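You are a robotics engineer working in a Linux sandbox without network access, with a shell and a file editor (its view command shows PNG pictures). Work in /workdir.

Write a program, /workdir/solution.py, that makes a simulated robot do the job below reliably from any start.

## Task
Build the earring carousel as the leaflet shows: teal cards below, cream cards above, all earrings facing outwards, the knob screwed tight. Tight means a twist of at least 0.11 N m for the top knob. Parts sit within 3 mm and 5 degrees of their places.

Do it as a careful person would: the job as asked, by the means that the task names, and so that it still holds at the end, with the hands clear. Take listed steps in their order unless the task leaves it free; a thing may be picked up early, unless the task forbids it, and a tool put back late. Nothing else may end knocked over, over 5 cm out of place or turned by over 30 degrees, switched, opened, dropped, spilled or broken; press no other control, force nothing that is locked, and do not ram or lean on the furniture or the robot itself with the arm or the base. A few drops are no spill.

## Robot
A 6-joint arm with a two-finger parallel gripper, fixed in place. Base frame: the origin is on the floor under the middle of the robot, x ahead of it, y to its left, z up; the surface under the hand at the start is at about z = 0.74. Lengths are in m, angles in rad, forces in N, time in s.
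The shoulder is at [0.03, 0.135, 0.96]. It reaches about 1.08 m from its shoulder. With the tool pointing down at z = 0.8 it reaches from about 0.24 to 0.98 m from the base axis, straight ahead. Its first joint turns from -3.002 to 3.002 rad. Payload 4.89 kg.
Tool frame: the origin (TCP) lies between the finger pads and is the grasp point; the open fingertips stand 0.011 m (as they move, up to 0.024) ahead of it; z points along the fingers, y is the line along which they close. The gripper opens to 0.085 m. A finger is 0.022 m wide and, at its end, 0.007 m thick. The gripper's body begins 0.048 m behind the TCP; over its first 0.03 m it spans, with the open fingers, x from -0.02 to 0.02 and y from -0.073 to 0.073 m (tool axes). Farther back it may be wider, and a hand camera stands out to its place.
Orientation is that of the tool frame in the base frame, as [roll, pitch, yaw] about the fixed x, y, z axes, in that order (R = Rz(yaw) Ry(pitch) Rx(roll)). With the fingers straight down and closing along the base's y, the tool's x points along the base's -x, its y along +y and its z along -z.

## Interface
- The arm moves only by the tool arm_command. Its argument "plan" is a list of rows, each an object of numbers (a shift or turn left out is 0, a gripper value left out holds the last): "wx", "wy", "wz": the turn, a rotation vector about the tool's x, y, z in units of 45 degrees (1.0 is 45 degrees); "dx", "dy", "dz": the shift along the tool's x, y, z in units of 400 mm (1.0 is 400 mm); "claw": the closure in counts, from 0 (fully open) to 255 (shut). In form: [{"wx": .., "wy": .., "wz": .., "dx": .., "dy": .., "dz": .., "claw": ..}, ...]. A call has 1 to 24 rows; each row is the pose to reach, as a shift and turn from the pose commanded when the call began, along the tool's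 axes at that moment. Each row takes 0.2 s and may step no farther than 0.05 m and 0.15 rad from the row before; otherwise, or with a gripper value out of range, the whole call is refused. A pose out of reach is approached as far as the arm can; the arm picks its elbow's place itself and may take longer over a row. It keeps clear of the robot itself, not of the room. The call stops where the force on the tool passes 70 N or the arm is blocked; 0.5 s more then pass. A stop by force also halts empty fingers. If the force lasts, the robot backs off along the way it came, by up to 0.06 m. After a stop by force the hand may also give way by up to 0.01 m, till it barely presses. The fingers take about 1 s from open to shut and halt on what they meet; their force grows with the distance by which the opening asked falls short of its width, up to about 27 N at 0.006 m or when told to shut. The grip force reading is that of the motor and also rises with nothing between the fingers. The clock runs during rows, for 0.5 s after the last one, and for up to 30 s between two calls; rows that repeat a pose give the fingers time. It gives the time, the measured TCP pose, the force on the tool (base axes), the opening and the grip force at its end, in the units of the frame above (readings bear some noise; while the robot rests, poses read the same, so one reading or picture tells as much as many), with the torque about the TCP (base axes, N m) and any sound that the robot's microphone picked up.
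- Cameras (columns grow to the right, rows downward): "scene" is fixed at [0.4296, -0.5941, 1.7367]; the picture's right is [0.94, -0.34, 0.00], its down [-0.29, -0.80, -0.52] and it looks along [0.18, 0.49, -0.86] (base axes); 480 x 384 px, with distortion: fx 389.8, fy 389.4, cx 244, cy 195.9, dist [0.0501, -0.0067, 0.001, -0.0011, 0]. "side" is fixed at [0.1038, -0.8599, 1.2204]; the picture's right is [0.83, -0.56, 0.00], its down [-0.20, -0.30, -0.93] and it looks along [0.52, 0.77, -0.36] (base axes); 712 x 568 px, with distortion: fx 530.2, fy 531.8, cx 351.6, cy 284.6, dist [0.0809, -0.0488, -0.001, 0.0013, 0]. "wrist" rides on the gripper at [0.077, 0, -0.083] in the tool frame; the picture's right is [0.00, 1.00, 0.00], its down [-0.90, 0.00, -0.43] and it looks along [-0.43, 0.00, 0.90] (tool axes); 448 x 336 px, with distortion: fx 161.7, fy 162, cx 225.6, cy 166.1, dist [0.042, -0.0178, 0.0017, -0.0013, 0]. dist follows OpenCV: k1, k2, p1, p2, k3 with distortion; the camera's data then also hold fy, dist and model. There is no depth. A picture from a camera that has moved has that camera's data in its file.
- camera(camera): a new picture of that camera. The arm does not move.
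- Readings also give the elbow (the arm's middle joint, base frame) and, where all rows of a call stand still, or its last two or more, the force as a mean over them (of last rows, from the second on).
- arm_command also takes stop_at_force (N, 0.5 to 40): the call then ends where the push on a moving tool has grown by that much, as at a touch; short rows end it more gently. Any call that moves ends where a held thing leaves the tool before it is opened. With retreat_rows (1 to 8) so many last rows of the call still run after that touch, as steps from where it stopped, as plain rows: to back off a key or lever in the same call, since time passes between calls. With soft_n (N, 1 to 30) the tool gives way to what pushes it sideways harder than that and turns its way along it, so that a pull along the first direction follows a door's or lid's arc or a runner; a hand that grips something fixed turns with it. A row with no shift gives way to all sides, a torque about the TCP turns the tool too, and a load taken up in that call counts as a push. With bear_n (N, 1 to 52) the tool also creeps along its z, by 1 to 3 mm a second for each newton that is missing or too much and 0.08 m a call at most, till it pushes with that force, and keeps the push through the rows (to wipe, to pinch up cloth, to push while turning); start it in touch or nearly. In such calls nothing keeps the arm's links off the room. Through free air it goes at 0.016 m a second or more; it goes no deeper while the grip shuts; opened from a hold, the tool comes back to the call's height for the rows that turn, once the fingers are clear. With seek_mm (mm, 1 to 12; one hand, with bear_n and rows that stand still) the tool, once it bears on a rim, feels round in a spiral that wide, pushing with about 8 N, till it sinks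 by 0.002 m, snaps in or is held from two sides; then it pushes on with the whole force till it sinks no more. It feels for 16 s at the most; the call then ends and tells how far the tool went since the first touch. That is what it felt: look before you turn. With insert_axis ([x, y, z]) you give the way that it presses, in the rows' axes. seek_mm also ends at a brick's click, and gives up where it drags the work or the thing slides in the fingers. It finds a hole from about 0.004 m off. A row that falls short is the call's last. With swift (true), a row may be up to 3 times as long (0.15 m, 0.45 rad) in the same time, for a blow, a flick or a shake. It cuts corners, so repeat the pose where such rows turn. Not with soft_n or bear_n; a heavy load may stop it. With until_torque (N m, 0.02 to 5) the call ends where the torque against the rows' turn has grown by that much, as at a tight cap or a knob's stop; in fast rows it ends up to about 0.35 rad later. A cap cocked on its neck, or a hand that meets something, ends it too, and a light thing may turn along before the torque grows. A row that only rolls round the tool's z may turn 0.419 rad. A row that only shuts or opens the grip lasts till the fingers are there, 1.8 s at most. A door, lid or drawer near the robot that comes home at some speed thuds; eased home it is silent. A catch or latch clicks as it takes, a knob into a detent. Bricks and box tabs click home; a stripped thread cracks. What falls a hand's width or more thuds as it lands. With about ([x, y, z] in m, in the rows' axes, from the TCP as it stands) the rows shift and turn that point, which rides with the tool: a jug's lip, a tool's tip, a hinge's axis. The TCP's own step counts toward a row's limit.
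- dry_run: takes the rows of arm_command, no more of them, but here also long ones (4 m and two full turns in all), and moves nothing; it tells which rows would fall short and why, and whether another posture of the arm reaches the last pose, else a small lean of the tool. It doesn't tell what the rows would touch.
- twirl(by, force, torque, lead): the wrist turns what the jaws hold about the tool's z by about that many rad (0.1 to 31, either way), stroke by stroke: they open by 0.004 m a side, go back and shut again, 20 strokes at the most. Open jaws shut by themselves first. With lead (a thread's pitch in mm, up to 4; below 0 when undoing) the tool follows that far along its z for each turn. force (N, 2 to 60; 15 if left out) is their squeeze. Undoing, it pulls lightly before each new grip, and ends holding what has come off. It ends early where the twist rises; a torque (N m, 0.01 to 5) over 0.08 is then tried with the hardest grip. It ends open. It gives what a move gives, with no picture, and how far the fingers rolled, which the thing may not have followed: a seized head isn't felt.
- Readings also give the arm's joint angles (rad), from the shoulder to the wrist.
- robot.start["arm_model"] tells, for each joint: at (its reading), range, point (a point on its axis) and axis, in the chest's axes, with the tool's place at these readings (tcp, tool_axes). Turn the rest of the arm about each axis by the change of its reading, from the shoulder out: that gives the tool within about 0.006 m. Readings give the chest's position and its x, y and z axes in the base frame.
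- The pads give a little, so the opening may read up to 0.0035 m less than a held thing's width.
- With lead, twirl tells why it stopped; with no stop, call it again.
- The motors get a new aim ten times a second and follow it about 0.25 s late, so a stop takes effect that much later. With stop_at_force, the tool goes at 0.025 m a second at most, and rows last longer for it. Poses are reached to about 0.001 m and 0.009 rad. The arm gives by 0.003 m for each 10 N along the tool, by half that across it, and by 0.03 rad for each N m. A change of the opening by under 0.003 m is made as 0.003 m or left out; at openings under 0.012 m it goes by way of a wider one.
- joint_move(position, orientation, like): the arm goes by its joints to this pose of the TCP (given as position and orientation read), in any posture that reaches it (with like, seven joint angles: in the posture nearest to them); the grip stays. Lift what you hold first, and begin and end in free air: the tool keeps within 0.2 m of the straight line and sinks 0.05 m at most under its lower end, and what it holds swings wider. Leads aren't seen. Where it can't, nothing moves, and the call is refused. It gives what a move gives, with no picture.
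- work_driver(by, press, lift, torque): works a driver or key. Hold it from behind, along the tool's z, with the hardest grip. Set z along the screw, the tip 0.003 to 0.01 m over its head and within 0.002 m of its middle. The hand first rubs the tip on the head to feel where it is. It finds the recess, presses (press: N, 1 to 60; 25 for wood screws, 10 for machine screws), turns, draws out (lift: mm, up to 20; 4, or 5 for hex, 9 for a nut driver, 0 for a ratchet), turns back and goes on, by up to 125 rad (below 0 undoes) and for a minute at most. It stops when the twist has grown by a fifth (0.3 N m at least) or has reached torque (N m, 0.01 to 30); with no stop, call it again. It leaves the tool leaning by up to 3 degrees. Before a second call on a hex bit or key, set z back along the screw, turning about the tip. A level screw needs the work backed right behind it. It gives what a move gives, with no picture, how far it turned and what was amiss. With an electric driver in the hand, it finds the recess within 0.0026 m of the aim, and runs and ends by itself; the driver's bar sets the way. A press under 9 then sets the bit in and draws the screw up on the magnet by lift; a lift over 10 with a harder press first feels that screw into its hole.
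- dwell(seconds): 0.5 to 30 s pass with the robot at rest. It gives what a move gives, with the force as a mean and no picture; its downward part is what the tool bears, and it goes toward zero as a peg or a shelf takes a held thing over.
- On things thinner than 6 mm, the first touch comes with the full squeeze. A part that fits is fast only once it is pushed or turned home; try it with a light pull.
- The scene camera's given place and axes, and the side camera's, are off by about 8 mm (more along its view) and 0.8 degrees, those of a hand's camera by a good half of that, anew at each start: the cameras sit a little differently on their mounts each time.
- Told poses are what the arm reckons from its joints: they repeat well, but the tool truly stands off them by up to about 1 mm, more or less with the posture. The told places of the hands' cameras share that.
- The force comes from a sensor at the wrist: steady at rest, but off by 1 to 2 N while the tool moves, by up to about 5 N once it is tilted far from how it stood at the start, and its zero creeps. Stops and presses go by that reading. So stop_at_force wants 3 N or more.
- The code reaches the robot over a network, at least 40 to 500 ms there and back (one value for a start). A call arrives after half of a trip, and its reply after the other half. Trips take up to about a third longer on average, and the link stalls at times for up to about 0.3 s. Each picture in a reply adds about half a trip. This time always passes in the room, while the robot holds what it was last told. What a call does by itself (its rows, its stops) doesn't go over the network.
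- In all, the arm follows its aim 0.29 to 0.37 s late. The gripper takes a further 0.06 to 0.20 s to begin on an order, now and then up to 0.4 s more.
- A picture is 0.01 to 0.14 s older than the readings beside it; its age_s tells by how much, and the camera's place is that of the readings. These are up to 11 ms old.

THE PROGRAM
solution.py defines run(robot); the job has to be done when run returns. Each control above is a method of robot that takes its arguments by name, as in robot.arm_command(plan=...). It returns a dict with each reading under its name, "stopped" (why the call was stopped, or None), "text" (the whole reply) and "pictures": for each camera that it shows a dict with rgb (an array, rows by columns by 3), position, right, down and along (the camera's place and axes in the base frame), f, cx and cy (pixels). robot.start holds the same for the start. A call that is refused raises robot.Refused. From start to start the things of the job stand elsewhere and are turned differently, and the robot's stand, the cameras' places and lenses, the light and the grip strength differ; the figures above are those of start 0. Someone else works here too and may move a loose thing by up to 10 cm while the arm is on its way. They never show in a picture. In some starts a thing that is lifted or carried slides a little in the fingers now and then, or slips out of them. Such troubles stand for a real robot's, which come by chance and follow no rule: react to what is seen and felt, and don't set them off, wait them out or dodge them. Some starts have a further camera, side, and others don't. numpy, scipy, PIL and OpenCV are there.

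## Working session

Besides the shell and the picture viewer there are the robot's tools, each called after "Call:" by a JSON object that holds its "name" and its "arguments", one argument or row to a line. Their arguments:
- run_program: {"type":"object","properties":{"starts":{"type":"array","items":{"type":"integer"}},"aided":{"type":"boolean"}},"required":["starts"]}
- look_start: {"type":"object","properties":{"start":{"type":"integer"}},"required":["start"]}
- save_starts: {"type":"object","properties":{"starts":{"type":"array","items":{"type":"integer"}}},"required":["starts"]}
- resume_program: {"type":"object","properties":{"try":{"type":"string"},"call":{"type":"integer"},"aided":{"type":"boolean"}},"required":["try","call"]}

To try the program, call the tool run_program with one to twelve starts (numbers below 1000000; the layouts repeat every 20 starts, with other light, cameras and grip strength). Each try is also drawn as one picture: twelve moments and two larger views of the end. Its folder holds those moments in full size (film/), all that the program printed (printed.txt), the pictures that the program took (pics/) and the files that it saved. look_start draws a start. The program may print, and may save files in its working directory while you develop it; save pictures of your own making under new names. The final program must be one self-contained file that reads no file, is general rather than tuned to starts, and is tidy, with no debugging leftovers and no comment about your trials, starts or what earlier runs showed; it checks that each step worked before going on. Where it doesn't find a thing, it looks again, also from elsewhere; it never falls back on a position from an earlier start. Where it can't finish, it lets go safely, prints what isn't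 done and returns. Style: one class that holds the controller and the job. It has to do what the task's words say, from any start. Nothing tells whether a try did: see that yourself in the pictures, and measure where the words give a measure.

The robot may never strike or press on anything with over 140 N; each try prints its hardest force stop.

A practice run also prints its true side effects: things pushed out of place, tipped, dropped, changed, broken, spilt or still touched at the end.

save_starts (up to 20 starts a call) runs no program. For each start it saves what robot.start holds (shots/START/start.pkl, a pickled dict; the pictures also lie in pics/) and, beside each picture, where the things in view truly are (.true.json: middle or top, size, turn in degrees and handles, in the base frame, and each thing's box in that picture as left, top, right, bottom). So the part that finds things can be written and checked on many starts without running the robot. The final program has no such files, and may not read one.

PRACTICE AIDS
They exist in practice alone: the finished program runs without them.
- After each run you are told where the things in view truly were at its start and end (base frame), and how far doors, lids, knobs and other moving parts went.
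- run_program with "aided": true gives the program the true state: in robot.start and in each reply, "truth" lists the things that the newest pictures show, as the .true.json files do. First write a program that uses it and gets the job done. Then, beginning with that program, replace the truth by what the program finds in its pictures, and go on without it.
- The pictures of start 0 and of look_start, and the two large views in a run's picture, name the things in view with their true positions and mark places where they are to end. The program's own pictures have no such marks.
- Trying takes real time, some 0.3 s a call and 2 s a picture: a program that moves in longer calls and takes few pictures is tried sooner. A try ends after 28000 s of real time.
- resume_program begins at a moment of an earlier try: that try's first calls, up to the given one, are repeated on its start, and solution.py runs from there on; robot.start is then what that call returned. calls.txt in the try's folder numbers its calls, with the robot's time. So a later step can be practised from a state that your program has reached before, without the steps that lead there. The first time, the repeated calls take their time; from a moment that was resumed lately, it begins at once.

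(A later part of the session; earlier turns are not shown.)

```bash
cd /workdir && cat src/c_arm.py src/d_see.py
```

```text
# ------------------------------------------------------------------------------------------------ the robot and its job

UPPER_ARM, FOREARM, WRIST_ASIDE, WRIST_LINK, WRIST_TO_TCP = 0.425, 0.392, 0.127, 0.1, 0.242
LINK_RADIUS = 0.05
SWING_LIMIT, ROLL_LIMIT = 1.8, 2.9
CAMERA_MOUNT = shift(0.077, 0, -0.083) @ turn(y=-25.5 * DEG) @ turn(z=QUARTER)
TABLE_HEIGHT = 0.74
TALLEST = 0.34
ROWS_PER_CALL = 24
ROW_TURN = 0.125
ROW_UNITS = np.array([0.4, 0.4, 0.4, np.pi / 4, np.pi / 4, np.pi / 4])
ROOM = 20 * MM
HOVER = 40 * MM
SPARE = 18 * MM
TILTS = np.array([0, 15, -15, 30, -30, 40, -40, 48]) * DEG
YAWS = np.arange(16) * np.pi / 8
ATTEMPTS = 5
# How far a pose may be off along and about its axes: on the table, a card in its slot, and between the pads.
LOOSE = np.array([10 * MM, 10 * MM, 0, 0, 0, 5 * DEG])
SLACK = np.array([0.3 * MM, 1 * MM, 0.5 * MM, 0.5 * DEG, 1 * DEG, 0.5 * DEG])
SLIDE = np.array([0.5 * MM, 0.3 * MM, 3 * MM, 0, 4 * DEG, 5 * DEG])
# Where to try next, in mm, when a part lands on a rim.
ROUND_OFFSETS = [(0, 0)] * 2 + [(r * np.cos(a), r * np.sin(a)) for r in (1.3, 2.6) for a in np.arange(0, 6, 1.05) + r]
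CARD_OFFSETS = [(0, 0), (0, 1.6), (0, -1.6), (0, 3.2), (0, -3.2), (2, 0), (-2, 0), (0, 4.8), (0, -4.8)]


class CarouselBuilder:
    """Controls the arm, keeps track of the things on the table and builds the carousel."""

    def __init__(self, robot):
        self.robot = robot
        self.reading = robot.start
        self.shoulder = np.add(robot.start["chest position"], robot.start["arm_model"]["point"][0])
        self.aim = self.tool()
        self.opening = FULL_OPENING
        self.mount = CAMERA_MOUNT
        self.white_balance = None
        self.last_view = None
        self.table = TABLE_HEIGHT
        self.things = []
        self.missed = []
        self.free_table = np.zeros(MAP_SIZE, bool)
        self.clutter_gap = np.zeros(MAP_SIZE)
        self.clutter_top = np.full(MAP_SIZE, TABLE_HEIGHT + TALLEST)
        self.held = None
        self.in_hand = None

    # -------------------------------------------------------------------------------------------- the arm

    def tool(self):
        """The measured pose of the tool."""
        rotation = Rotation.from_euler("xyz", self.reading["orientation"]).as_rotvec()
        return shift(*self.reading["position"]) @ turn(*rotation)

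    def links(self, pose):
        """The arm at a tool pose: points along its links, its stretch and its wrist's roll. None if out of reach."""
        up = np.array([0.0, 0.0, 1.0])
        wrist = pose[:3, 3] - WRIST_TO_TCP * pose[:3, 2] - self.shoulder
        if np.hypot(*wrist[:2]) < 0.27:
            return None
        swing = np.arctan2(wrist[1], wrist[0]) - np.arcsin(WRIST_ASIDE / np.hypot(*wrist[:2]))
        ahead, left = turn(z=swing)[:3, :2].T
        link = unit(np.cross(pose[:3, 2], left))
        bend = wrist - WRIST_LINK * link
        end = bend - WRIST_ASIDE * left
        span = np.linalg.norm(end)
        if not 0.2 < span < 0.806 or abs(swing) > SWING_LIMIT:
            return None
        rise = np.arctan2(end[2], end @ ahead) + np.arccos((UPPER_ARM ** 2 + span ** 2 - FOREARM ** 2)
                                                           / (2 * UPPER_ARM * span))
        elbow = UPPER_ARM * (np.cos(rise) * ahead + np.sin(rise) * up)
        bones = [(0.135 * left, elbow + 0.135 * left), (elbow, end), (end - 0.03 * left, bend),
                 (bend - 0.03 * link, wrist), (wrist - 0.03 * pose[:3, 2], wrist + 0.04 * pose[:3, 2])]
        points = np.vstack([np.linspace(a, b, int(np.linalg.norm(b - a) / 0.02) + 2) for a, b in bones])
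        return SimpleNamespace(points=points + self.shoulder, span=span,
                               roll=np.arctan2(link @ pose[:3, 1], -link @ pose[:3, 0]))

    def can_reach(self, pose):
        posture = self.links(pose)
        return (posture is not None and abs(posture.roll) < ROLL_LIMIT
                and not any(np.all(np.abs(step_between(pose, other)) < [0.05] * 3 + [0.5] * 3) for other in self.missed))

    def drive(self, poses, openings=None, **options):
        """Runs the tool through these poses, one a row. Returns whether it went all the way."""
        for first in range(0, len(poses), ROWS_PER_CALL):
            batch = poses[first:first + ROWS_PER_CALL]
            plan = [dict(zip(("dx", "dy", "dz", "wx", "wy", "wz"), (step_between(self.aim, pose) / ROW_UNITS).tolist()))
                    for pose in batch]
            for row, self.opening in zip(plan, (openings or [])[first:]):
                row["claw"] = round(255 * (1 - self.opening / FULL_OPENING))
            self.reading = self.robot.arm_command(plan=plan, **options)
            stop = self.reading["stopped"]
            if stop and "as much as was asked" in stop:
                way = unit(batch[-1][:3, 3] - self.aim[:3, 3])
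                self.aim = shift(*way * (way @ (self.tool() - self.aim)[:3, 3])) @ self.aim
                return False
            if stop:
                self.aim = self.tool()
                raise RuntimeError(f"the arm {stop}")
            self.aim = batch[-1]
            error = step_between(self.aim, self.tool())
            if np.linalg.norm(error[:3]) > 15 * MM or np.linalg.norm(error[3:]) > 4 * DEG:
                self.aim = self.tool()
                self.missed.append(poses[-1])
                raise RuntimeError("the arm did not get where it was sent")
            if not options and len(batch) > 3:
                # The commanded pose is only known by adding up the steps, so it is kept near the measured one.
                self.aim = self.aim @ nudge(error * np.where(np.abs(error) > [1.3 * MM] * 3 + [9e-3] * 3, 0.7, 0.2))
        return True

    def glide(self, target, stride=20 * MM, **options):
        """Moves in a straight line. Returns whether it went all the way."""
        start, step = self.aim, step_between(self.aim, target)
        count = int(max(np.linalg.norm(step[:3]) / stride, np.linalg.norm(step[3:]) / ROW_TURN)) + 1
        return self.drive([start @ nudge(step * k / count) for k in range(1, count + 1)], **options)

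    def rise(self, height, stride=20 * MM):
        self.glide(self.within_reach(shift(z=height) @ self.aim), stride)

    def set_opening(self, opening):
        self.drive([self.aim] * 3, [opening] * 3)

    def within_reach(self, pose):
        """The pose, drawn towards the robot as far as it has to be."""
        inward = -unit(np.r_[pose[:2, 3] - self.shoulder[:2], 0])
        if np.hypot(*pose[:2, 3]) < 0.6:
            inward = -inward
        for distance in np.arange(0, 0.3, 4 * MM):
            if self.links(shift(*distance * inward) @ pose) is not None:
                return shift(*distance * inward) @ pose
        return pose

    def polar(self, pose):
        """A pose as distance and bearing from the first joint, height, yaw against the arm, and what lean remains."""
        x, y = pose[:2, 3] - self.shoulder[:2]
        yaw = np.arctan2(-pose[0, 1], pose[1, 1])
        wrist = pose[:2, 3] - WRIST_TO_TCP * pose[:2, 2] - self.shoulder[:2]
        swing = np.arctan2(wrist[1], wrist[0]) - np.arcsin(min(WRIST_ASIDE / np.hypot(*wrist), 1))
        lean = Rotation.from_matrix((turn(z=-yaw) @ pose @ DOWN)[:3, :3]).as_rotvec()
        return np.r_[np.hypot(x, y), np.arctan2(y, x), pose[2, 3], swing + wrap(yaw - swing), lean]

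    def along(self, corners, stride):
        """Poses along a path that is straight between polar corners, eased at both ends."""
        def pose_at(r, bearing, z, yaw, *lean):
            point = self.shoulder[:2] + r * np.array([np.cos(bearing), np.sin(bearing)])
            return self.within_reach(shift(*point, z) @ turn(z=yaw) @ turn(*lean) @ DOWN)

        fine = [pose_at(*point) for a, b in zip(corners, corners[1:]) for point in np.linspace(a, b, 12)]
        steps = np.array([step_between(a, b) for a, b in zip(fine, fine[1:])])
        rows = np.r_[0, np.cumsum(np.maximum(np.linalg.norm(steps[:, :3], axis=1) / stride,
                                             np.linalg.norm(steps[:, 3:], axis=1) / ROW_TURN) + 1e-9)]
        count = int(rows[-1]) + 3
        pace = np.cumsum(np.minimum(1, 0.4 * np.minimum(np.arange(1, count + 1), np.arange(count, 0, -1))))
        points = np.vstack([np.linspace(a, b, 12) for a, b in zip(corners, corners[1:])])
        return [pose_at(*(np.interp(row, rows, column) for column in points.T)) for row in pace / pace[-1] * rows[-1]]

    def travel(self, target, opening=None):
        """Goes up, across at the lowest height that is clear, and down to the target."""
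        widest = max(self.opening, opening or 0)
        start, end = self.polar(self.aim), self.polar(target)
        obstacles = self.obstacles(self.held)
        for height in np.arange(min(start[2], end[2]), self.table + 0.5, 0.03):
            over = [np.r_[point[:2], max(point[2], height), point[3:]] for point in (start, end)]
            if all(self.gaps(pose, widest, obstacles, loaded=True).min() > 0.75 * ROOM
                   for pose in self.along(over, 30 * MM)):
                break
        path = self.along([start, *over, end], 35 * MM if self.held else 45 * MM) + [target]
        clear = np.argmax([pose[2, 3] > over[0][2] - 10 * MM for pose in path])
        openings = [self.opening] * clear + [opening or self.opening] * (len(path) - clear)
        self.drive(path, openings)

    # -------------------------------------------------------------------------------------------- keeping clear

    def obstacles(self, but=None):
        points = [apply(thing.pose, thing.model.skin) for thing in self.things if thing is not but]
        return cKDTree(np.vstack(points + [np.zeros((1, 3))]))

    def gaps(self, pose, opening, obstacles, loaded=False):
        """The room left by fingers, hand, arm and load to the things, by the hand to the table, and to clutter."""
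        posture = self.links(pose)
        if posture is None:
            return np.full(6, -1.0)
        hand, arm = hand_shape(round(opening / MM)), posture.points
        fingers, body = apply(pose, hand.fingers), apply(pose, hand.body)
        load = apply(pose @ self.in_hand, self.held.model.skin[::3]) if loaded and self.held else body[:1]

        def to_things(points, radius=0.0):
            return obstacles.query(points, distance_upper_bound=ROOM + radius)[0].min() - radius

        def to_clutter(points, radius=0.0):
            cells = cells_of(points)
            return np.maximum(self.clutter_gap[cells], points[:, 2] - self.clutter_top[cells]).min() - radius

        # Fingertips may come close to what a part stands on, so they count as a little higher than they are.
        return np.minimum(ROOM, [to_things(fingers + [0, 0, 6 * MM]), to_things(body), to_things(arm, LINK_RADIUS),
                                 to_things(load), min(body[:, 2].min(), load[:, 2].min()) - self.table,
                                 min(to_clutter(np.vstack([fingers, body, load])), to_clutter(arm, LINK_RADIUS))])

    def effort(self, pose, opening, obstacles, leeway=0.0):
        """How awkward a pose is; infinite if it can't be taken. Clutter is mapped too large: leeway allows for it."""
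        if not self.can_reach(pose):
            return np.inf
        gaps, posture = self.gaps(pose, opening, obstacles), self.links(pose)
        if min(gaps[:-1].min(), gaps[-1] + leeway) < 4 * MM:
            return np.inf
        return (2 * np.sum((1 - gaps / ROOM) ** 2) + 0.3 * max(abs(posture.roll) - 2, 0)
                + 10 * max(0.33 - posture.span, 0, posture.span - 0.77))

    def detour(self, pose):
        """A small cost for the way from where the hand is."""
        change = np.abs(self.polar(pose) - self.polar(self.aim))
        return 0.06 * change[3] + 0.3 * change[:3].sum()

    # -------------------------------------------------------------------------------------------- seeing

    def snap(self):
        """A picture from the hand's camera, with the tool's pose and what the hand itself shows in it."""
        view = pinhole(self.robot.camera(camera="wrist")["pictures"]["wrist"])
        view.tool = self.tool()
        view.hand = hand_shape(round(np.clip(self.reading["width"], 0, FULL_OPENING) / MM))
        view.usable = view.valid & ~ndimage.binary_dilation(cover(view, view.hand, inverse(self.mount)), iterations=10)
        view.table, colour = bare_table(view.rgb, view.usable)
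        if self.white_balance is None and colour is not None:
            self.white_balance = (TABLE_COLOUR / colour).astype(np.float32)
        if self.white_balance is not None:
            view.rgb *= self.white_balance
        if self.held:
            self.held.pose = view.tool @ self.in_hand
        self.last_view = view
        return view

    def camera(self, view):
        return view.tool @ self.mount

    def in_the_way(self, view, thing):
        """The hand and the other things that may overlap a thing in a view, with their poses in the camera's frame."""
        into = inverse(self.camera(view))

        def cone(other):
            centre = apply(into @ other.pose, other.model.centre)
            return unit(centre), np.arcsin(min(other.model.extent / np.linalg.norm(centre), 1))

        axis, spread = cone(thing)
        return [(view.hand, inverse(self.mount))] + [
            (other.model, into @ other.pose) for other in self.things
            if other is not thing and np.arccos(min(cone(other)[0] @ axis, 1)) < cone(other)[1] + spread]

    def fit(self, group, views, spread, reaches, pivot=None):
        """Finds the motion of a rigid group of things that suits the views best, without making it.

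        spread gives the plausible shift and turn along the pivot's axes. Returns the motion, and the numbers of
        edge points that confirm it and that should have.
        """
        pivot = group[0].pose if pivot is None else pivot
        free = np.flatnonzero(spread)

        def motion(values):
            return pivot @ nudge(np.eye(6)[:, free] @ values) @ inverse(pivot)

        def placer(into, pose):
            return lambda values: into @ motion(values) @ pose

        sights = [(view, thing.model, placer(inverse(self.camera(view)), thing.pose), self.in_the_way(view, thing))
                  for view in views for thing in group]
        values, confirmed, expected = align(sights, np.asarray(spread)[free], reaches)
        return motion(values), confirmed, expected

    def surface(self, view, thing):
        return visible_surface(view, thing.model, inverse(self.camera(view)) @ thing.pose, self.in_the_way(view, thing))

    def colours(self, thing, views):
        """The colours that the views show where a thing is thought to be."""
        pixels = [(view, self.surface(view, thing)) for view in views]
        return np.vstack([np.zeros((0, 3))] + [colours_at(view, p[None])[0] for view, p in pixels if len(p)])

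    def showing(self, view, thing):
        """How many edge points of a thing a view shows."""
        pose = inverse(self.camera(view)) @ thing.pose
        return sum(len(edge[0]) for edge in visible_edges(view, thing.model, pose, self.in_the_way(view, thing)))

    def riders(self, thing):
        """A thing and all that stands in or on it."""
        return [thing] + [rider for other in self.things if other.base is thing for rider in self.riders(other)]

    def displace(self, thing, motion):
        for rider in self.riders(thing):
            rider.pose = motion @ rider.pose

    def measure(self, thing, views, spread=LOOSE, least=0.55):
        """Corrects a thing's pose from views. Returns whether they show it about where it was thought to be."""
        group = [thing] + [rider for rider in self.riders(thing)[1:] if "card" not in rider.name]
        motion, confirmed, expected = self.fit(group, views, spread, (6, 3, 2, 2))
        if confirmed < least * expected + 6:
            return False
        self.displace(thing, motion)
        return True

    def look_at(self, things, distance=0.22, shun=()):
        """Takes a picture from a clear pose that shows these things well, turned away from the views to shun."""
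        middle = np.mean([apply(thing.pose, thing.model.solids[0].centre) for thing in things], axis=0)
        obstacles = self.obstacles(self.held)
        options = []
        for yaw, tilt, scale in product(np.arange(0, 360, 30) * DEG, np.array([-20, 0, 25]) * DEG, (1, 1.3, 1.7)):
            camera = hand_at([0, 0, 0], yaw, tilt) @ self.mount @ turn(x=10 * DEG)
            pose = hand_at(middle - scale * distance * camera[:3, 2] - camera[:3, 3], yaw, tilt)
            if any(unit(middle - self.camera(view)[:3, 3]) @ camera[:3, 2] > 0.9 for view in shun):
                continue
            if self.can_reach(pose) and self.gaps(pose, FULL_OPENING, obstacles, loaded=True).min() > 0.9 * ROOM:
                view = SimpleNamespace(**{**vars(self.last_view), "tool": pose, "hand": hand_shape(85)})
                fronts = [unit(self.camera(view)[:3, 3] - middle) @ thing.pose[:3, 0]
                          for thing in things if "card" in thing.name]
                worth = sum(np.log(self.showing(view, thing) + 1) for thing in things) / len(things)
                options.append((self.detour(pose) - worth - min(fronts, default=0), pose))
        if not options:
            raise RuntimeError(f"there is no clear view of the {things[0].name}")
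        self.travel(min(options, key=lambda option: option[0])[1], None if self.held else FULL_OPENING)
        return self.snap()

    # -------------------------------------------------------------------------------------------- finding the things

    def map_table(self, views, height=0.0):
        """For each cell at a height over the table: in how many views it lies before bare table, and in any at all."""
        bare, seen = np.zeros(MAP_SIZE), np.zeros(MAP_SIZE)
        for view in views:
            camera = self.camera(view)
            near = np.linalg.norm(MAP_POINTS - camera[:2, 3], axis=-1) < 1.3 * (camera[2, 3] - self.table - height)
            bare += near & onto_map(view, camera, view.table, self.table + height)
            seen += near & onto_map(view, camera, view.usable, self.table + height)
        return bare, seen

    def sweep(self, offset=0.0):
        """Pictures from high above, going on for as long as they show more table."""
        stations = [hand_at([r * np.cos(b), r * np.sin(b), self.table + TALLEST + 0.07], b)
                    for r, step in ((0.46, 36), (0.8, 22)) for b in (np.arange(-4, 4) + offset) * step * DEG]
        stations = [pose for pose in stations if self.can_reach(pose) and abs(heading(pose @ DOWN)) < 85 * DEG]
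        views = []
        while stations:
            pose = stations.pop(np.argmin([self.detour(station) for station in stations]))
            table = self.free_table | (self.map_table(views)[0] > 0)
            if len(views) < 2 or ndimage.uniform_filter(table * 1.0, 40)[cells_of(pose[:3, 3])] > 0.4:
                self.travel(pose, None if self.held else FULL_OPENING)
                views.append(self.snap())
        return views

    def spot(self, thing, views):
        """The likeliest place on the table for a thing in these views, as (score, pose)."""
        model, before = thing.model, thing.pose
        bare, seen = self.map_table(views, model.solids[0].centre[2])
        taken = np.where(seen > 0, 1 - bare / np.maximum(seen, 1), 1) ** 2
        yaws = np.arange(0, np.pi, 4 * DEG) if thing.name == "rack" else [0.0]
        rest = [other for other in self.things if other.base is None and other is not thing and other is not self.held]
        found = [(0.0, before)]
        for point, yaw in footprint_peaks(taken, model, yaws, 6):
            thing.pose = shift(*point, self.table) @ turn(z=yaw)
            if any(overlap(thing, other) for other in rest):
                continue
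            near = sorted(views, key=lambda view: -len(self.surface(view, thing)) / apart(view.tool, thing.pose, 3))[:4]
            thing.pose = self.fit([thing], near, LOOSE * [1, 1, 0, 0, 0, len(yaws) > 1], (4,))[0] @ thing.pose
            colour = likeness(self.colours(thing, near), model.solids[0].material)
            if colour < 0.2:
                continue
            if "tier" in thing.name:
                self.scan_yaw(thing, near[:2])
            motion, confirmed, expected = self.fit([thing], near, LOOSE, (3, 2, 2))
            found.append((colour * confirmed / (expected + 10), motion @ thing.pose))
        thing.pose = before
        return max(found, key=lambda entry: entry[0])

    def scan_yaw(self, tier, views):
        """Turns a tier's model to where its slots meet those in the views."""
        centre, trials = tier.pose, []
        for angle in np.arange(-45, 45, 6) * DEG:
            tier.pose = centre @ turn(z=angle)
            trials.append((sum(self.fit([tier], [view], LOOSE / 3, (2, 2))[1] for view in views), angle))
        tier.pose = centre @ turn(z=max(trials)[1])

    def discover(self, names, views, least):
        """Adds the named things to the known ones, the plainest first. Adds views until all are found."""
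        wanted = [make(name, np.eye(4)) for name in names]
        offsets = [0.5, 0.25]
        while wanted:
            spots = [self.spot(thing, views) for thing in wanted]
            best = np.argmax([score for score, _ in spots])
            if spots[best][0] > least:
                wanted[best].pose = spots[best][1]
                self.things.append(wanted.pop(best))
            elif offsets:
                views += self.sweep(offsets.pop(0))
            else:
                raise RuntimeError(f"the {wanted[0].name} is nowhere to be seen")

    def calibrate(self, views):
        """Finds the camera's true place on the hand, and the table's height, from many views of the known things."""
        def stand(k, values):
            x, y, yaw = values[7 + 3 * k:10 + 3 * k]
            return shift(x, y, values[6]) @ self.things[k].pose @ turn(z=yaw)

        def placer(view, k):
            return lambda values: inverse(self.camera(view) @ nudge(values[:6])) @ stand(k, values)

        sights = [(view, thing.model, placer(view, k), self.in_the_way(view, thing))
                  for view in views for k, thing in enumerate(self.things) if apart(view.tool, thing.pose) < 0.45]
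        spread = [5 * MM] * 3 + [0.6 * DEG] * 3 + [1 * MM] + [10 * MM, 10 * MM, 5 * DEG] * len(self.things)
        values, confirmed, expected = align(sights, spread, (5, 3, 2, 2))
        for k, thing in enumerate(self.things):
            thing.pose = stand(k, values)
        self.mount = self.mount @ nudge(values[:6])
        self.table += values[6]
        return confirmed / (expected + 1)

    def map_clutter(self, views):
        """Maps all else that stands on the table, as columns that reach as high as the views can't rule out."""
        bare, seen = self.map_table(views)
        regions = ndimage.label(bare > 0)[0]
        self.free_table = regions == 1 + np.bincount(regions.ravel())[1:].argmax()
        points = MAP_POINTS[self.free_table]
        rim = cv2.convexHull(np.stack(cells_of(np.vstack([points, 1.1 * points]))[::-1], axis=-1).astype(np.int32))
        known = np.zeros(MAP_SIZE, bool)
        for thing in self.things:
            known[cells_of(apply(thing.pose, thing.model.skin))] = True
        unknown = (cv2.fillConvexPoly(np.zeros(MAP_SIZE, np.uint8), rim, 1) > 0) & (seen > 0) & (bare == 0)
        standing = unknown = ndimage.binary_opening(unknown & (ndimage.distance_transform_edt(~known) > 5), iterations=2)
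        top = np.zeros(MAP_SIZE)
        for height in np.arange(0.02, TALLEST, 0.02):
            top[standing] = self.table + height
            standing = standing & (self.map_table(views, height)[0] == 0)
        self.clutter_top = ndimage.maximum_filter(top, 2 * int((ROOM + LINK_RADIUS / 2) / CELL) + 1)
        self.clutter_gap = CELL * (ndimage.distance_transform_edt(~unknown) - ndimage.distance_transform_edt(unknown))

    def read_rack(self, rack):
        """Adds the cards that stand in a rack, and tells their colours from a look at their faces."""
        if rack.pose[:2, 0] @ rack.pose[:2, 3] > 0:
            rack.pose = rack.pose @ turn(z=np.pi)
        cards = [make("teal card", rack.pose @ seat, rack) for seat in rack.model.seats]
        self.things += cards
        views = []
        while cards and len(views) < 3:
            views.append(self.look_at(cards, 0.26, views))
            self.measure(rack, views)
            for card in cards:
                colours = self.colours(card, views)
                score, colour = max((likeness(colours, colour), colour) for colour in ("teal", "cream"))
                card.name = f"{colour} card" if score > 0.3 and len(colours) > 40 else "other card"
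                card.model = SHAPES[card.name] if len(colours) > 40 else card.model
            cards = [card for card in cards if len(self.colours(card, views)) <= 40]

    def survey(self):
        """Finds all the parts and whatever else is on the table, and calibrates the camera on the way."""
        self.things = []
        views = self.sweep()
        self.discover(["foot", "large tier", "small tier"], views, 0.15)
        self.calibrate(views)
        self.discover(["rack", "rack"], views, 0.5)
        self.map_clutter(views)
        close = []
        for _ in range(3):
            close.append(self.look_at([self.named("large tier")], 0.26, close))
        for tier in self.named("large tier"), self.named("small tier"):
            self.scan_yaw(tier, sorted(views + close, key=lambda view: -self.showing(view, tier))[:2])
        if self.calibrate(views + close) < 0.7:
            raise RuntimeError("the pictures do not agree with each other")
        self.discover(["ring", "spacer", "knob"], views, 0.3)
        self.map_clutter(views)
        for rack in [thing for thing in self.things if thing.name == "rack"]:
            self.read_rack(rack)

    def named(self, name):
        return next(thing for thing in self.things if thing.name == name)

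    def find_again(self, thing):
        """Finds a loose thing that is not where it was: first nearby, then all over the table."""
        views = []
        for attempt in range(4):
            if attempt < 2:
                views += [self.look_at([thing], 0.36, views)]
            else:
                views += self.sweep(attempt / 4)
            score, pose = self.spot(thing, views)
            if score > 0.45:
                self.displace(thing, pose @ inverse(thing.pose))
                thing.lost = False
                return
        raise RuntimeError(f"the {thing.name} is nowhere to be seen")
```

```bash
cd /workdir && cat src/e_job.py; cat dev_wrap.py off.py show.py calls.py ed.py mk.sh
```

```text
    # -------------------------------------------------------------------------------------------- handling

    def grips(self, thing):
        """Ways to hold a thing, as (tool pose in its frame, lean). Its axis runs through the ends of the pads."""
        card = "card" in thing.name
        hand = hand_shape(round((thing.model.width + SPARE) / MM))
        points, own = np.vstack([hand.fingers, hand.body]), cKDTree(thing.model.skin)
        for yaw, tilt in product([-QUARTER, QUARTER] if card else YAWS, TILTS):
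            height = thing.model.hold + 12 * MM * np.cos(tilt) + 11 * MM * abs(np.sin(tilt))
            grip = hand_at([0, 0, height], yaw, tilt) @ shift(z=12 * MM - fingertip(thing.model.width))
            if own.query(apply(grip, points), distance_upper_bound=ROOM)[0].min() > 4 * MM:
                yield grip, tilt

    def choose_grip(self, thing, goals, liking, leeway):
        """The easiest grip with which a thing can be taken and brought to one of the goals, and that goal's index."""
        obstacles, efforts = self.obstacles(thing), {}

        def effort(pose, opening):
            key = tuple(pose[:3].round(3).ravel())
            if key not in efforts:
                free = self.can_reach(shift(z=HOVER) @ pose)
                efforts[key] = self.effort(pose, opening, obstacles, leeway) if free else np.inf
            return efforts[key]

        best = np.inf, None, None
        for grip, tilt in self.grips(thing):
            cost = liking(tilt)
            if cost < best[0]:
                cost += effort(thing.pose @ grip, thing.model.width + SPARE) + self.detour(thing.pose @ grip)
            for index, goal in enumerate(goals if cost < best[0] else []):
                total = cost + effort(goal @ grip, self.release_opening(thing))
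                total += 0.06 * abs(self.polar(goal @ grip)[3] - self.polar(thing.pose @ grip)[3])
                if total < best[0]:
                    best = total, grip, index
        return best[1:]

    def release_opening(self, thing):
        return 13 * MM if "card" in thing.name else thing.model.width + SPARE

    def pick(self, thing, grip):
        """Takes a thing, measuring it twice on the way down."""
        views, card = [], "card" in thing.name
        for height in (HOVER,) if card else (3.5 * HOVER, HOVER):
            self.travel(self.within_reach(shift(z=height) @ thing.pose @ grip), thing.model.width + SPARE)
            views.append(self.snap())
            if card:
                there = self.measure(thing.base, views, LOOSE / 10, 0.4)
            else:
                there = self.measure(thing, views, [10 * MM, 10 * MM, (len(views) - 1) * MM, 0, 0, 5 * DEG])
            if not there:
                (thing.base or thing).lost = True
                raise RuntimeError(f"the {thing.name} is not where it was")
        self.glide(shift(z=HOVER - 8 * MM) @ thing.pose @ grip)
        if not self.glide(thing.pose @ grip, 5 * MM, stop_at_force=6):
            raise RuntimeError(f"the fingers met something on the way to the {thing.name}")
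        self.set_opening(0.0)
        if not -4 * MM < self.reading["width"] - thing.model.width < 4 * MM:
            raise RuntimeError(f"the fingers did not close on the {thing.name}")
        self.held, self.in_hand, thing.base = thing, centred(inverse(self.tool()) @ thing.pose), None
        self.rise(HOVER, 8 * MM)

    def check_hold(self, view):
        """Measures how the held thing sits between the pads, where the picture shows that it has slid or turned."""
        thing = self.held
        side = apply(inverse(thing.pose), view.tool[:3, 3] + view.tool[:3, 1]) - apply(inverse(thing.pose), view.tool[:3, 3])
        contact = thing.pose @ shift(z=(thing.model.hold + thing.model.height) / 2) @ turn(z=np.arctan2(-side[0], side[1]))
        before = self.fit([thing], [view], np.zeros(6), (2,))[1]
        motion, confirmed, expected = self.fit([thing], [view], SLIDE, (10, 6, 3, 2, 2), contact)
        if confirmed > max(0.4 * expected, 1.25 * before) + 4:
            thing.pose = motion @ thing.pose
            self.in_hand = inverse(view.tool) @ thing.pose

    def holding_at(self, pose, height=0.0):
        """The tool's pose that puts the held thing at a height above a pose."""
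        return shift(z=height) @ pose @ inverse(self.in_hand)

    def held_height(self, pose):
        return (self.tool() @ self.in_hand)[2, 3] - pose[2, 3]

    def let_go(self, pose, base):
        thing, self.held = self.held, None
        thing.pose, thing.base = pose, base
        self.set_opening(self.release_opening(thing))

    def free_spots(self):
        """Roomy places on the bare table, in easy reach."""
        room = np.minimum(CELL * ndimage.distance_transform_edt(self.free_table), self.clutter_gap)[::10, ::10].ravel()
        points = MAP_POINTS[::10, ::10].reshape(-1, 2)
        points = np.c_[points, np.full(len(points), self.table)]
        room = np.minimum(room, self.obstacles(self.held).query(points)[0])
        merit = np.minimum(room, 0.15) - 0.3 * np.abs(np.linalg.norm(points[:, :2] - self.shoulder[:2], axis=1) - 0.55)
        return [shift(*point) for point in points[np.argsort(-merit)[:30:10]]]

    def set_down(self, pose):
        """Stands the held thing on the table."""
        self.travel(self.holding_at(pose, HOVER))
        self.check_hold(self.snap())
        self.glide(self.holding_at(pose, 8 * MM))
        self.glide(self.holding_at(pose, -2 * MM), 2 * MM, stop_at_force=4)
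        self.let_go(pose, None)
        self.rise(HOVER)

    def fetch(self, thing, carrier, seats, liking):
        """Picks a thing up for one of a carrier's seats and returns that seat. Moves it to a better place if need be."""
        if (thing.base or thing).lost:
            self.find_again(thing.base or thing)
        for leeway in 0.0, 30 * MM:
            grip, index = self.choose_grip(thing, [carrier.pose @ seat for seat in seats], liking, leeway)
            if grip is not None:
                self.pick(thing, grip)
                return seats[index]
            if "card" not in thing.name:
                spots = [spot @ turn(z=yaw) for spot in self.free_spots() for yaw in YAWS[::2]]
                grip, index = self.choose_grip(thing, spots, abs, leeway)
                if grip is not None:
                    self.pick(thing, grip)
                    self.set_down(spots[index])
                    return self.fetch(thing, carrier, seats, liking)
        raise RuntimeError(f"there is no clear way to take the {thing.name}")

    def hover_over(self, carrier, seat, height):
        """Brings the held thing over its seat, and measures both afresh."""
        for _ in range(3):
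            self.travel(self.holding_at(carrier.pose @ seat, height))
            view = self.snap()
            if "card" not in self.held.name:
                self.check_hold(view)
            if self.measure(carrier, [view], LOOSE / 10, 0.45):
                return
            self.find_again(self.named("foot"))
        raise RuntimeError(f"the {carrier.name} can't be made out")

    def enter(self, carrier, seat, rim, inside, offsets, force):
        """Lowers the held thing from over a rim until it is inside, both as heights over its seat.

        Where it lands on the rim, it is measured again and tried a little aside. Returns where it is heading.
        """
        for offset in offsets:
            self.hover_over(carrier, seat, rim + 10 * MM)
            goal = carrier.pose @ seat @ shift(*np.multiply(offset, MM))
            self.glide(self.holding_at(goal, rim + 3 * MM))
            self.glide(self.holding_at(goal, inside - 4 * MM), 1.6 * MM, stop_at_force=force)
            if self.held_height(goal) < inside:
                return goal
            self.rise(rim + 10 * MM - self.held_height(goal))
        raise RuntimeError(f"the {self.held.name} does not go in")

    # -------------------------------------------------------------------------------------------- the job

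    def stack(self, name):
        """Threads a part onto the rod and lowers it all the way."""
        thing, foot = self.named(name), self.named("foot")
        if name == "small tier":
            yaws = heading(self.named("large tier").pose) - heading(foot.pose) + QUARTER * np.arange(4)
        else:
            yaws = YAWS
        seats = [shift(z=SEAT_HEIGHT[name]) @ turn(z=yaw) for yaw in yaws]
        seat = self.fetch(thing, foot, seats, lambda tilt: 0.5 * abs(tilt - 5 * DEG))
        top = foot.model.height - SEAT_HEIGHT[name]
        goal = self.enter(foot, seat, top, top - STUD_LENGTH - 3 * MM, ROUND_OFFSETS, 8)
        for _ in range(4):
            self.glide(self.holding_at(goal, -1 * MM), 10 * MM, stop_at_force=10)
            if self.held_height(goal) < 2.5 * MM:
                break
        else:
            raise RuntimeError(f"the {name} sticks on the rod")
        self.let_go(foot.pose @ seat, foot)
        self.rise(HOVER)
        self.check_seated(thing)

    def check_seated(self, thing):
        """Looks at a part that has been put in its place."""
        views = []
        for _ in range(3):
            views.append(self.look_at([thing], 0.2 + 0.8 * thing.model.radius, views))
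            self.measure(self.named("foot"), views[-1:])
            if "tier" in thing.name:
                self.measure(thing, views[-1:], LOOSE * [0.03, 0.03, 0, 0, 0, 1])
            spread = SLACK if "card" in thing.name else [0.3 * MM, 0.3 * MM, 5 * MM, 0, 0, 0]
            motion, confirmed, expected = self.fit([thing], views[-1:], spread, (6, 3, 2, 2))
            off = step_between(thing.pose, motion @ thing.pose)
            if confirmed > 0.4 * expected + 4 and np.linalg.norm(off[:3]) < 3 * MM and np.linalg.norm(off[3:]) < 5 * DEG:
                return
        print(f"The {thing.name} could not be seen in its place.")

    def screw_knob(self):
        """Sets the knob on the stud and turns it tight."""
        knob, foot = self.named("knob"), self.named("foot")
        seats = [shift(z=SEAT_HEIGHT["knob"]) @ turn(z=yaw) for yaw in YAWS]
        seat = self.fetch(knob, foot, seats, lambda tilt: np.inf if tilt else 0.0)
        self.enter(foot, seat, STUD_LENGTH, STUD_LENGTH - 3 * MM, ROUND_OFFSETS, 4)
        self.held, knob.pose, knob.base = None, foot.pose @ seat, foot
        for _ in range(5):
            self.reading = self.robot.twirl(by=25, force=15, torque=0.16, lead=1.0)
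            self.aim, self.opening = self.tool(), self.reading["width"]
            if self.reading["fingers rolled"] < 24:
                break
        self.rise(HOVER)
        self.check_seated(knob)

    def hang_card(self, colour, tier_name):
        """Moves one card of a colour from a rack into a free pocket of a tier, earrings outwards."""
        tier = self.named(tier_name)
        cards = [thing for thing in self.things if thing.name == f"{colour} card" and thing.base is not tier]
        if not cards:
            raise RuntimeError(f"no {colour} card is left")
        card = max(cards, key=lambda thing: np.hypot(*thing.pose[:2, 3]))
        view = self.look_at([card], 0.2)
        if not (self.measure(card.base, [view]) and self.measure(card, [view], SLACK)):
            print("card not measured")
        seats = [seat for seat in tier.model.seats
                 if all(apart(other.pose, tier.pose @ seat) > 20 * MM for other in self.riders(tier)[1:])]
        seat = self.fetch(card, tier, seats, lambda tilt: abs(tilt - 30 * DEG) / 2)
        goal = self.enter(tier, seat, SLOT_DEPTH, SLOT_DEPTH - 4 * MM, CARD_OFFSETS, 3)
        self.glide(self.holding_at(goal, 0.5 * MM), 2 * MM, stop_at_force=5)
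        self.let_go(tier.pose @ seat, tier)
        self.rise(HOVER)
        self.check_seated(card)

    def recover(self):
        """Brings the hand to a safe state after a setback."""
        if self.held and self.reading["width"] < self.held.model.width / 2:
            thing, self.held = self.held, None
            thing.pose, thing.lost = shift(*(self.aim @ self.in_hand)[:2, 3], self.table), True
            if "card" in thing.name:
                self.look_at([thing], 0.3)
                raise SystemExit
        elif self.held:
            raise SystemExit
        else:
            self.rise(HOVER)

    def build(self):
        steps = [("finding the parts", self.survey),
                 ("the ring", lambda: self.stack("ring")),
                 ("the large tier", lambda: self.stack("large tier")),
                 *[(f"teal card {k + 1}", lambda: self.hang_card("teal", "large tier")) for k in range(4)],
                 ("the spacer", lambda: self.stack("spacer")),
                 ("the small tier", lambda: self.stack("small tier")),
                 ("the knob", self.screw_knob),
                 *[(f"cream card {k + 1}", lambda: self.hang_card("cream", "small tier")) for k in range(4)]]
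        for done, (name, step) in enumerate(steps):
            for _ in range(ATTEMPTS):
                try:
                    step()
                    break
                except RuntimeError as trouble:
                    print(f"Setback at {name}: {trouble}.")
                    self.recover()
            else:
                print("Not done:", ", ".join(name for name, _ in steps[done:]))
                return
        print("The carousel is built.")


def run(robot):
    CarouselBuilder(robot).build()


# ---- development wrapper
import pickle, time, traceback, builtins
TN={'foot':'carousel foot','ring':'bearing ring','spacer':'spacer tube','knob':'top knob','rack':'card rack','teal card':'earring card','cream card':'earring card','other card':'earring card'}
np.set_printoptions(precision=1,suppress=True,linewidth=200)
class Dev(CarouselBuilder):
    def __init__(s,robot):
        super().__init__(robot); s.views=[]; s.f=open('log.txt','w'); s.truth=robot.start.get('truth',[]); s.calls=[]; s.states=[]
        class P:
            Refused=robot.Refused; start=robot.start
            def __getattr__(p,n):
                def call(**k):
                    r=getattr(robot,n)(**k); s.truth=r.get('truth',s.truth)
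                    if n=='camera': s.pic={a:b for a,b in r['pictures'][k['camera']].items()}
                    else:
                        s.calls.append((n,{a:b for a,b in k.items() if a!='plan'},{a:b for a,b in r.items() if a not in('text','pictures','arm_model')}))
                        if n=='arm_command' and (r['stopped'] or r.get('sound')): s.log('   STOP',list(k.values())[1:],str(r['stopped'])[11:52],r['position'],r['ft_force'],r['width'],r.get('sound',''))
                        if n!='arm_command': s.log('  ',n,{a:b for a,b in k.items() if a!='plan'},{a:(b[:60] if a=='stopped' and b and n=='arm_command' else b) for a,b in r.items() if a not in('text','pictures','arm_model','truth','chest axes','chest position','elbow','joint angles','clock','orientation',"joints allow a turn about the tool's z of")})
                    s.n+=1
                    return r
                return call
        s.n=0; s.robot=P()
    def log(s,*a): builtins.print(f"[{s.n} {s.reading['clock']:.0f}s]",*a,file=s.f,flush=True)
    def err(s,t,pose=None):
        pose=t.pose if pose is None else pose
        c=apply(pose,[0,0,t.model.height/2]); m=[a for a in s.truth if a['name']==TN.get(t.name,t.name)]
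        if not m: return ''
        a=min(m,key=lambda a:np.linalg.norm(np.array(a['centre'])-c))
        return f"err {(c-a['centre'])*1e3} yaw {wrap(heading(pose)-a['yaw']*DEG,QUARTER)/DEG if 'tier' in t.name or 'card' in t.name else 0:.1f} tilt {a.get('tilt')}"
    def state(s): return dict(things=[(t.name,t.pose,next((k for k,o in enumerate(s.things) if o is t.base),None)) for t in s.things],held=next((k for k,o in enumerate(s.things) if o is s.held),None),in_hand=s.in_hand,mount=s.mount,table=s.table,wb=s.white_balance,aim=s.aim,opening=s.opening,n=s.n)
    def snap(s):
        v=super().snap(); v.k=len(s.views); s.views.append(dict(pic=s.pic,tool=v.tool,width=s.reading['width'],truth=s.truth,tag=traceback.extract_stack()[-2].name,**s.state())); return v
    def fit(s,group,views,spread,reaches,pivot=None):
        r=super().fit(group,views,spread,reaches,pivot); s.lastfit=r; s.pivot=group[0].pose if pivot is None else pivot; return r
    def fitstr(s): return f"{s.lastfit[1]:.0f}/{s.lastfit[2]:.0f} move {step_between(s.pivot,s.lastfit[0]@s.pivot)*[1e3,1e3,1e3,57.3,57.3,57.3]}"
    def measure(s,thing,views,*a,**k):
        r=super().measure(thing,views,*a,**k); s.log('  measure',thing.name,'v',[v.k for v in views],r,s.fitstr(),s.err(thing)); return r
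    def check_hold(s,view):
        h=s.in_hand; b=s.fit([s.held],[view],np.zeros(6),(2,))[1]; r=super().check_hold(view); s.log('  hold','CHANGED' if h is not s.in_hand else 'kept',b,s.held.name,'v',view.k,s.fitstr(),s.err(s.held)); return r
    def check_seated(s,thing):
        r=super().check_seated(thing); s.log('  seated',thing.name,s.fitstr(),s.err(thing)); return r
    def spot(s,thing,views):
        r=super().spot(thing,views); s.log('  spot',thing.name,round(r[0],2),s.err(thing,r[1])); return r
    def calibrate(s,views):
        r=super().calibrate(views); s.log('  calib',round(r,2),step_between(CAMERA_MOUNT,s.mount)*1e3,round(s.table,4)); return r
    def survey(s):
        super().survey(); s.log('found',[t.name[0] for t in s.things if 'card' in t.name]); s.maps=(s.free_table,s.clutter_gap.astype(np.float32),s.clutter_top.astype(np.float32))
        for t in s.things[:8]: s.log('   ',t.name,s.err(t))
    def pick(s,thing,grip):
        P=thing.pose@grip; s.log('PICK',thing.name,'tilt',round(np.degrees(np.arcsin(-P[2,0]))),'gyaw',round(np.degrees(heading(grip@DOWN)),1),'roll',round(s.links(P).roll,1),'span',round(s.links(P).span,2),'gaps',s.gaps(P,thing.model.width+SPARE,s.obstacles(thing))*1e3)
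        r=super().pick(thing,grip); s.log('  picked w',s.reading['width'],s.err(thing,s.tool()@s.in_hand)); return r
    def enter(s,carrier,seat,*a,**k):
        goal=carrier.pose@seat; P=s.holding_at(goal); s.log('  ENTER roll',round(s.links(P).roll,1),'gaps',s.gaps(P,s.release_opening(s.held),s.obstacles(s.held))*1e3,'held',s.err(s.held,s.tool()@s.in_hand))
        r=super().enter(carrier,seat,*a,**k); s.log('  entered',step_between(carrier.pose@seat,r)[:2]*1e3,'h',round(s.held_height(r)*1e3,1),'F',s.reading['ft_force']); return r
    def let_go(s,pose,base):
        s.log('  let go at',round(s.held_height(pose)*1e3,1),'F',s.reading['ft_force']); super().let_go(pose,base)
def run(robot):
    B=Dev(robot); t=time.time()
    globals()['print']=lambda *a:(B.log('PRINT',*a),builtins.print(*a))
    try: B.build()
    except BaseException: B.log(traceback.format_exc()); builtins.print(traceback.format_exc()[-300:])
    B.log('real',round(time.time()-t),'cpu',round(time.process_time()),'pics',len(B.views))
    pickle.dump(dict(views=B.views,calls=B.calls,maps=getattr(B,'maps',None),end=B.state()),open('log.pkl','wb'))
import glob,pickle,time,sys
for f in sorted(glob.glob('src/*.py')): exec(compile(open(f).read() if f<'src/c' else '',f,'exec'))
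exec(compile(''.join(open(f).read() for f in sorted(glob.glob('src/[c-y]_*.py'))),'cls','exec'))
from vv import montage
from tl import truth
np.set_printoptions(precision=2,suppress=True,linewidth=170)
class Fake:
    def __init__(s,start): s.start=pickle.load(open(f'shots/{start%20}/start.pkl','rb'))
    def camera(s,camera): return {'pictures':{'wrist':s.pic}}
def replay(B,e):
    B.robot.pic=e['pic']; B.tool=lambda:e['tool']; B.reading=dict(B.reading,width=e.get('width',0.085)); v=B.snap(); v.tag=e['tag']; v.e=e; return v
def draw(B,v,things=None,scale=3):
    im=cv2.resize(np.clip(v.rgb,0,255).astype(np.uint8),None,fx=scale,fy=scale,interpolation=cv2.INTER_CUBIC)
    for t in things or B.things:
        pose=inverse(B.camera(v))@t.pose
        for pts,n,mat in visible_edges(v,t.model,pose,B.in_the_way(v,t)):
            px=project(v,apply(pose,pts)); miss,found=find_edges(v,px,n,mat,2)
            for p,m,f in zip(px,miss,found):
                cv2.circle(im,tuple(np.round((p+.5)*scale-.5).astype(int).tolist()),1,(0,255,0) if f and abs(m)<.9 else (255,0,0),-1)
    return im
TN={'foot':'carousel foot','ring':'bearing ring','spacer':'spacer tube','knob':'top knob','rack':'card rack','teal card':'earring card','cream card':'earring card','other card':'earring card'}
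def err(name,pose,T):
    c=apply(pose,[0,0,SHAPES[name].height/2]); m=[t for t in T if t['name']==TN.get(name,name)]
    if not m: return None
    t=min(m,key=lambda t:np.linalg.norm(np.array(t['centre'])-c))
    e=np.r_[(c-t['centre'])*1e3, wrap(heading(pose)-t['yaw']*DEG,QUARTER)/DEG if ('tier' in name or 'card' in name or name=='rack') else 0]
    return e.round(1)
def new(name,pose=None): return SimpleNamespace(name=name,model=SHAPES[name],pose=np.eye(4) if pose is None else pose)
def restore(run,k=None):
    L=pickle.load(open(f'runs/{run}/log.pkl','rb')); B=CarouselBuilder(Fake(int(run.split('start')[1])))
    B.L=L
    if L['maps']: B.free_table,B.clutter_gap,B.clutter_top=L['maps']
    setstate(B,L['end'] if k is None else L['views'][k]); return B
def setstate(B,e):
    B.things=[make(n,p,b) for n,p,b in e['things']]
    for t in B.things: t.base=None if t.base is None else B.things[t.base]
    B.held=None if e['held'] is None else B.things[e['held']]; B.in_hand=e['in_hand']; B.mount=e['mount']; B.table=e['table']; B.white_balance=e['wb']; B.aim=e['aim']; B.opening=e['opening']
def view(B,k): return replay(B,B.L['views'][k])
exec(open('off.py').read())
# usage: show.py scale cols run:k[:x0,y0,w,h] ...
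sc=float(sys.argv[1]); cols=int(sys.argv[2]); ims=[]; cache={}
for a in sys.argv[3:]:
    p=a.split(':'); 
    if p[0] not in cache: cache[p[0]]=restore(p[0])
    B=cache[p[0]]; k=int(p[1].rstrip('r')); setstate(B,B.L['views'][k]); v=view(B,k)
    im=draw(B,v,scale=sc) if not p[1].endswith('r') else cv2.resize(np.clip(v.rgb,0,255).astype(np.uint8),None,fx=sc,fy=sc,interpolation=cv2.INTER_CUBIC)
    if len(p)>2: x,y,w,h=(int(int(q)*sc) for q in p[2].split(',')); im=im[y:y+h,x:x+w].copy()
    cv2.putText(im,a[:3]+a[9:].split(':')[0]+':'+p[1],(3,14),0,0.5,(255,255,0),1); ims.append(im)
montage(ims,cols,'v/a.png')
import pickle,sys,numpy as np
run,name,a,b=sys.argv[1],sys.argv[2],float(sys.argv[3]),float(sys.argv[4])
L=pickle.load(open(f'runs/{run}/log.pkl','rb'))
for n,k,r in L['calls']:
    if a<=r.get('clock',-1)<=b:
        p=np.array(r['position']); m=[t for t in r.get('truth',[]) if name in t['name']]
        t=min(m,key=lambda t:np.linalg.norm(p-t['centre'])) if m else {}
        print(r['clock'],list(k.values()),'STOP' if r['stopped'] else '',r['position'],'F',r['ft_force'],'T',r['ft_torque'],'w',r['width'],t.get('centre'),t.get('yaw'),t.get('tilt'),r.get('sound',''))
import glob
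def rep(a,b,count=1):
    hits=[f for f in sorted(glob.glob('src/*.py')) if a in open(f).read()]
    assert len(hits)==1 and (count==0 or open(hits[0]).read().count(a)==count),(hits,a[:80])
    s=open(hits[0]).read(); open(hits[0],'w').write(s.replace(a,b))
def fn(name,new,indent='    '):
    """replace a whole def"""
    import re
    for f in sorted(glob.glob('src/*.py')):
        s=open(f).read()
        m=re.search(r'^%sdef %s\(.*?(?=^\n(?:\n|%s(?:def |# ---|@))|\Z)'%(indent,name,indent),s,re.S|re.M)
        if m:
            open(f,'w').write(s[:m.start()]+new.lstrip('\n')+s[m.end():]); return
    raise KeyError(name)
cat src/*.py > final.py; cat final.py dev_wrap.py > solution.py; python3 -m py_compile solution.py; python3 -m pyflakes final.py 2>/dev/null
```

```bash
cd /workdir && ls runs runs/012_start0 && cat runs/012_start0/log.txt | cut -c1-230 | tail -50
```

```text
runs:
002_start0
003_start0
004_start0
005_start0
007_start0
007_start11
007_start6
007_start7
008_start7
009_start1
010_start0
011_start0
011_start1
012_start0
012_start1

runs/012_start0:
calls.txt
film
film.png
log.pkl
log.txt
pics
printed.txt
solution.py
[35 106s]     small tier err [-0.4 -0.4 -0.3] yaw 0.3 tilt 0
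[35 106s]     foot err [ 0.2  0.1 -0.8] yaw 0.0 tilt 0
[35 106s]     large tier err [ 0.1 -0.2 -0.3] yaw 0.3 tilt 0
[35 106s]     rack err [-101.2  385.7    0.2] yaw 0.0 tilt 0
[35 106s]     rack err [-0.3 -0.1  0.2] yaw 0.0 tilt 0
[35 106s]     ring err [ 0.9 -0.1 -0.3] yaw 0.0 tilt 0
[35 106s]     spacer err [-0.8 -0.2  0.2] yaw 0.0 tilt 0
[35 106s]     knob err [-0.7 -1.3 -0.3] yaw 0.0 tilt 0
[35 106s] PICK ring tilt 40 gyaw 0.0 roll 0.4 span 0.63 gaps [20. 20. 20. 20. 20. 20.]
[37 112s]   measure ring v [17] True 55/64 move [-0.6  0.8  0.   0.   0.   0.9] err [ 0.3  0.8 -0.3] yaw 0.0 tilt 0
[39 115s]   measure ring v [17, 18] True 98/131 move [-0.5 -0.   0.8  0.   0.   0.2] err [-0.2  0.8  0.5] yaw 0.0 tilt 0
[43 122s]   picked w 0.0308 err [-0.5  0.2  0.1] yaw 0.0 tilt 0
[43 122s]   ENTER roll 1.5 gaps [10.4 14.  20.  20.  20.  20. ] held err [-0.5  0.2  0.1] yaw 0.0 tilt 0
[46 129s]   hold CHANGED 4 ring v 19 44/57 move [ 0.2  0.5 -2.9  0.  -0.4  0.7] err [ 0.1 -0.4 -0.2] yaw 0.0 tilt 1
[46 129s]   measure foot v [19] True 82/82 move [ 0.2  0.6  0.   0.   0.  -0. ] err [ 0.4  0.6 -0.8] yaw 0.0 tilt 0
[48 134s]   entered [-0.  0.] h 167.3 F [-0.1, 0.2, 0.0]
[49 141s]   let go at 0.3 F [-1.0, -0.1, 5.7]
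[53 147s]   measure foot v [20] True 152/161 move [ 0.  -0.2  0.   0.   0.   1.2] err [ 0.4  0.4 -0.8] yaw 0.0 tilt 0
[53 147s]   seated ring 17/30 move [-0.  -0.2  0.2  0.   0.   0. ] err [ 0.4  0.4 -0.3] yaw 0.0 tilt 0
[53 147s] PICK large tier tilt 48 gyaw -45.0 roll 2.1 span 0.42 gaps [20. 20. 20. 20. 20. 20.]
[55 151s]   measure large tier v [21] True 205/225 move [ 0.3 -0.2  0.   0.   0.   0.1] err [ 0.3 -0.6 -0.3] yaw 0.4 tilt 0
[57 154s]   measure large tier v [21, 22] True 579/630 move [ 0.3 -0.2  0.2  0.   0.  -0.2] err [ 0.4 -0.9 -0.1] yaw 0.2 tilt 0
[61 161s]   picked w 0.0331 err [-0.7 -1.2 20.1] yaw -0.8 tilt 0
[61 161s]   ENTER roll 1.5 gaps [20. 20. 20. 20. 20. 20.] held err [-0.7 -1.2 20.1] yaw -0.8 tilt 0
[63 165s]   hold kept 7 large tier v 23 9/228 move [ 1.1 -0.2  0.3 -0.   3.3 20.5] err [-0.3 -1.7 19.2] yaw 0.9 tilt 8
[63 165s]   measure foot v [23] False 0/69 move [-0.4  0.4  0.   0.   0.  -0. ] err [ -5.6  42.4 -18.8] yaw 0.0 tilt 22
[63 165s]    STOP [] row 5: the held thing left the tool; the  [0.5417, 0.0169, 1.0378] [-0.3, -0.2, 0.6] 0.0 
[64 167s] PRINT Setback at the large tier: the arm stopped in row 5: the held thing left the tool; the commanded pose is now the measured one.
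[66 171s]   spot large tier 0.16 err [ -5.8 -15.5  -0.3] yaw -9.1 tilt 180
[68 176s]   spot large tier 0.16 err [13.  -5.9 -0.3] yaw -30.6 tilt 180
[84 206s]   spot large tier 0.19 err [14.6 -4.9 -0.3] yaw 2.5 tilt 180
[100 236s]   spot large tier 0.15 err [528.  285.5  -0.3] yaw -13.5 tilt 180
[100 236s] PRINT Setback at the large tier: the large tier is nowhere to be seen.
[103 245s]   spot large tier 0.15 err [ 16.1 -34.6  -0.3] yaw 4.4 tilt 180
[105 250s]   spot large tier 0.07 err [ -5.9 -13.3  -0.3] yaw 13.4 tilt 180
[118 280s]   spot large tier 0.13 err [ -1.3 -10.   -0.3] yaw 1.2 tilt 180
[134 310s]   spot large tier 0.15 err [  5.  -12.   -0.3] yaw 13.6 tilt 180
[134 310s] PRINT Setback at the large tier: the large tier is nowhere to be seen.
[137 319s]   spot large tier 0.11 err [ 10.5 -17.1  -0.3] yaw 2.7 tilt 180
[139 325s]   spot large tier 0.06 err [ -3.5 -13.   -0.3] yaw 6.0 tilt 180
[152 353s]   spot large tier 0.17 err [514.  429.6  -0.3] yaw 13.2 tilt 180
[168 383s]   spot large tier 0.13 err [  4.  -10.7  -0.3] yaw 13.6 tilt 180
[168 383s] PRINT Setback at the large tier: the large tier is nowhere to be seen.
[171 393s]   spot large tier 0.11 err [ 10.3 -17.   -0.3] yaw 3.4 tilt 180
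[173 398s]   spot large tier 0.08 err [ -6.7 -12.8  -0.3] yaw 13.0 tilt 180
[186 426s]   spot large tier 0.14 err [513.9 431.6  -0.3] yaw 12.4 tilt 180
[202 457s]   spot large tier 0.17 err [524.9 287.2  -0.3] yaw 22.1 tilt 180
[202 457s] PRINT Setback at the large tier: the large tier is nowhere to be seen.
[203 461s] PRINT Not done: the large tier, teal card 1, teal card 2, teal card 3, teal card 4, the spacer, the small tier, the knob, cream card 1, cream card 2, cream card 3, cream card 4
[203 461s] real 624 cpu 98 pics 90
```

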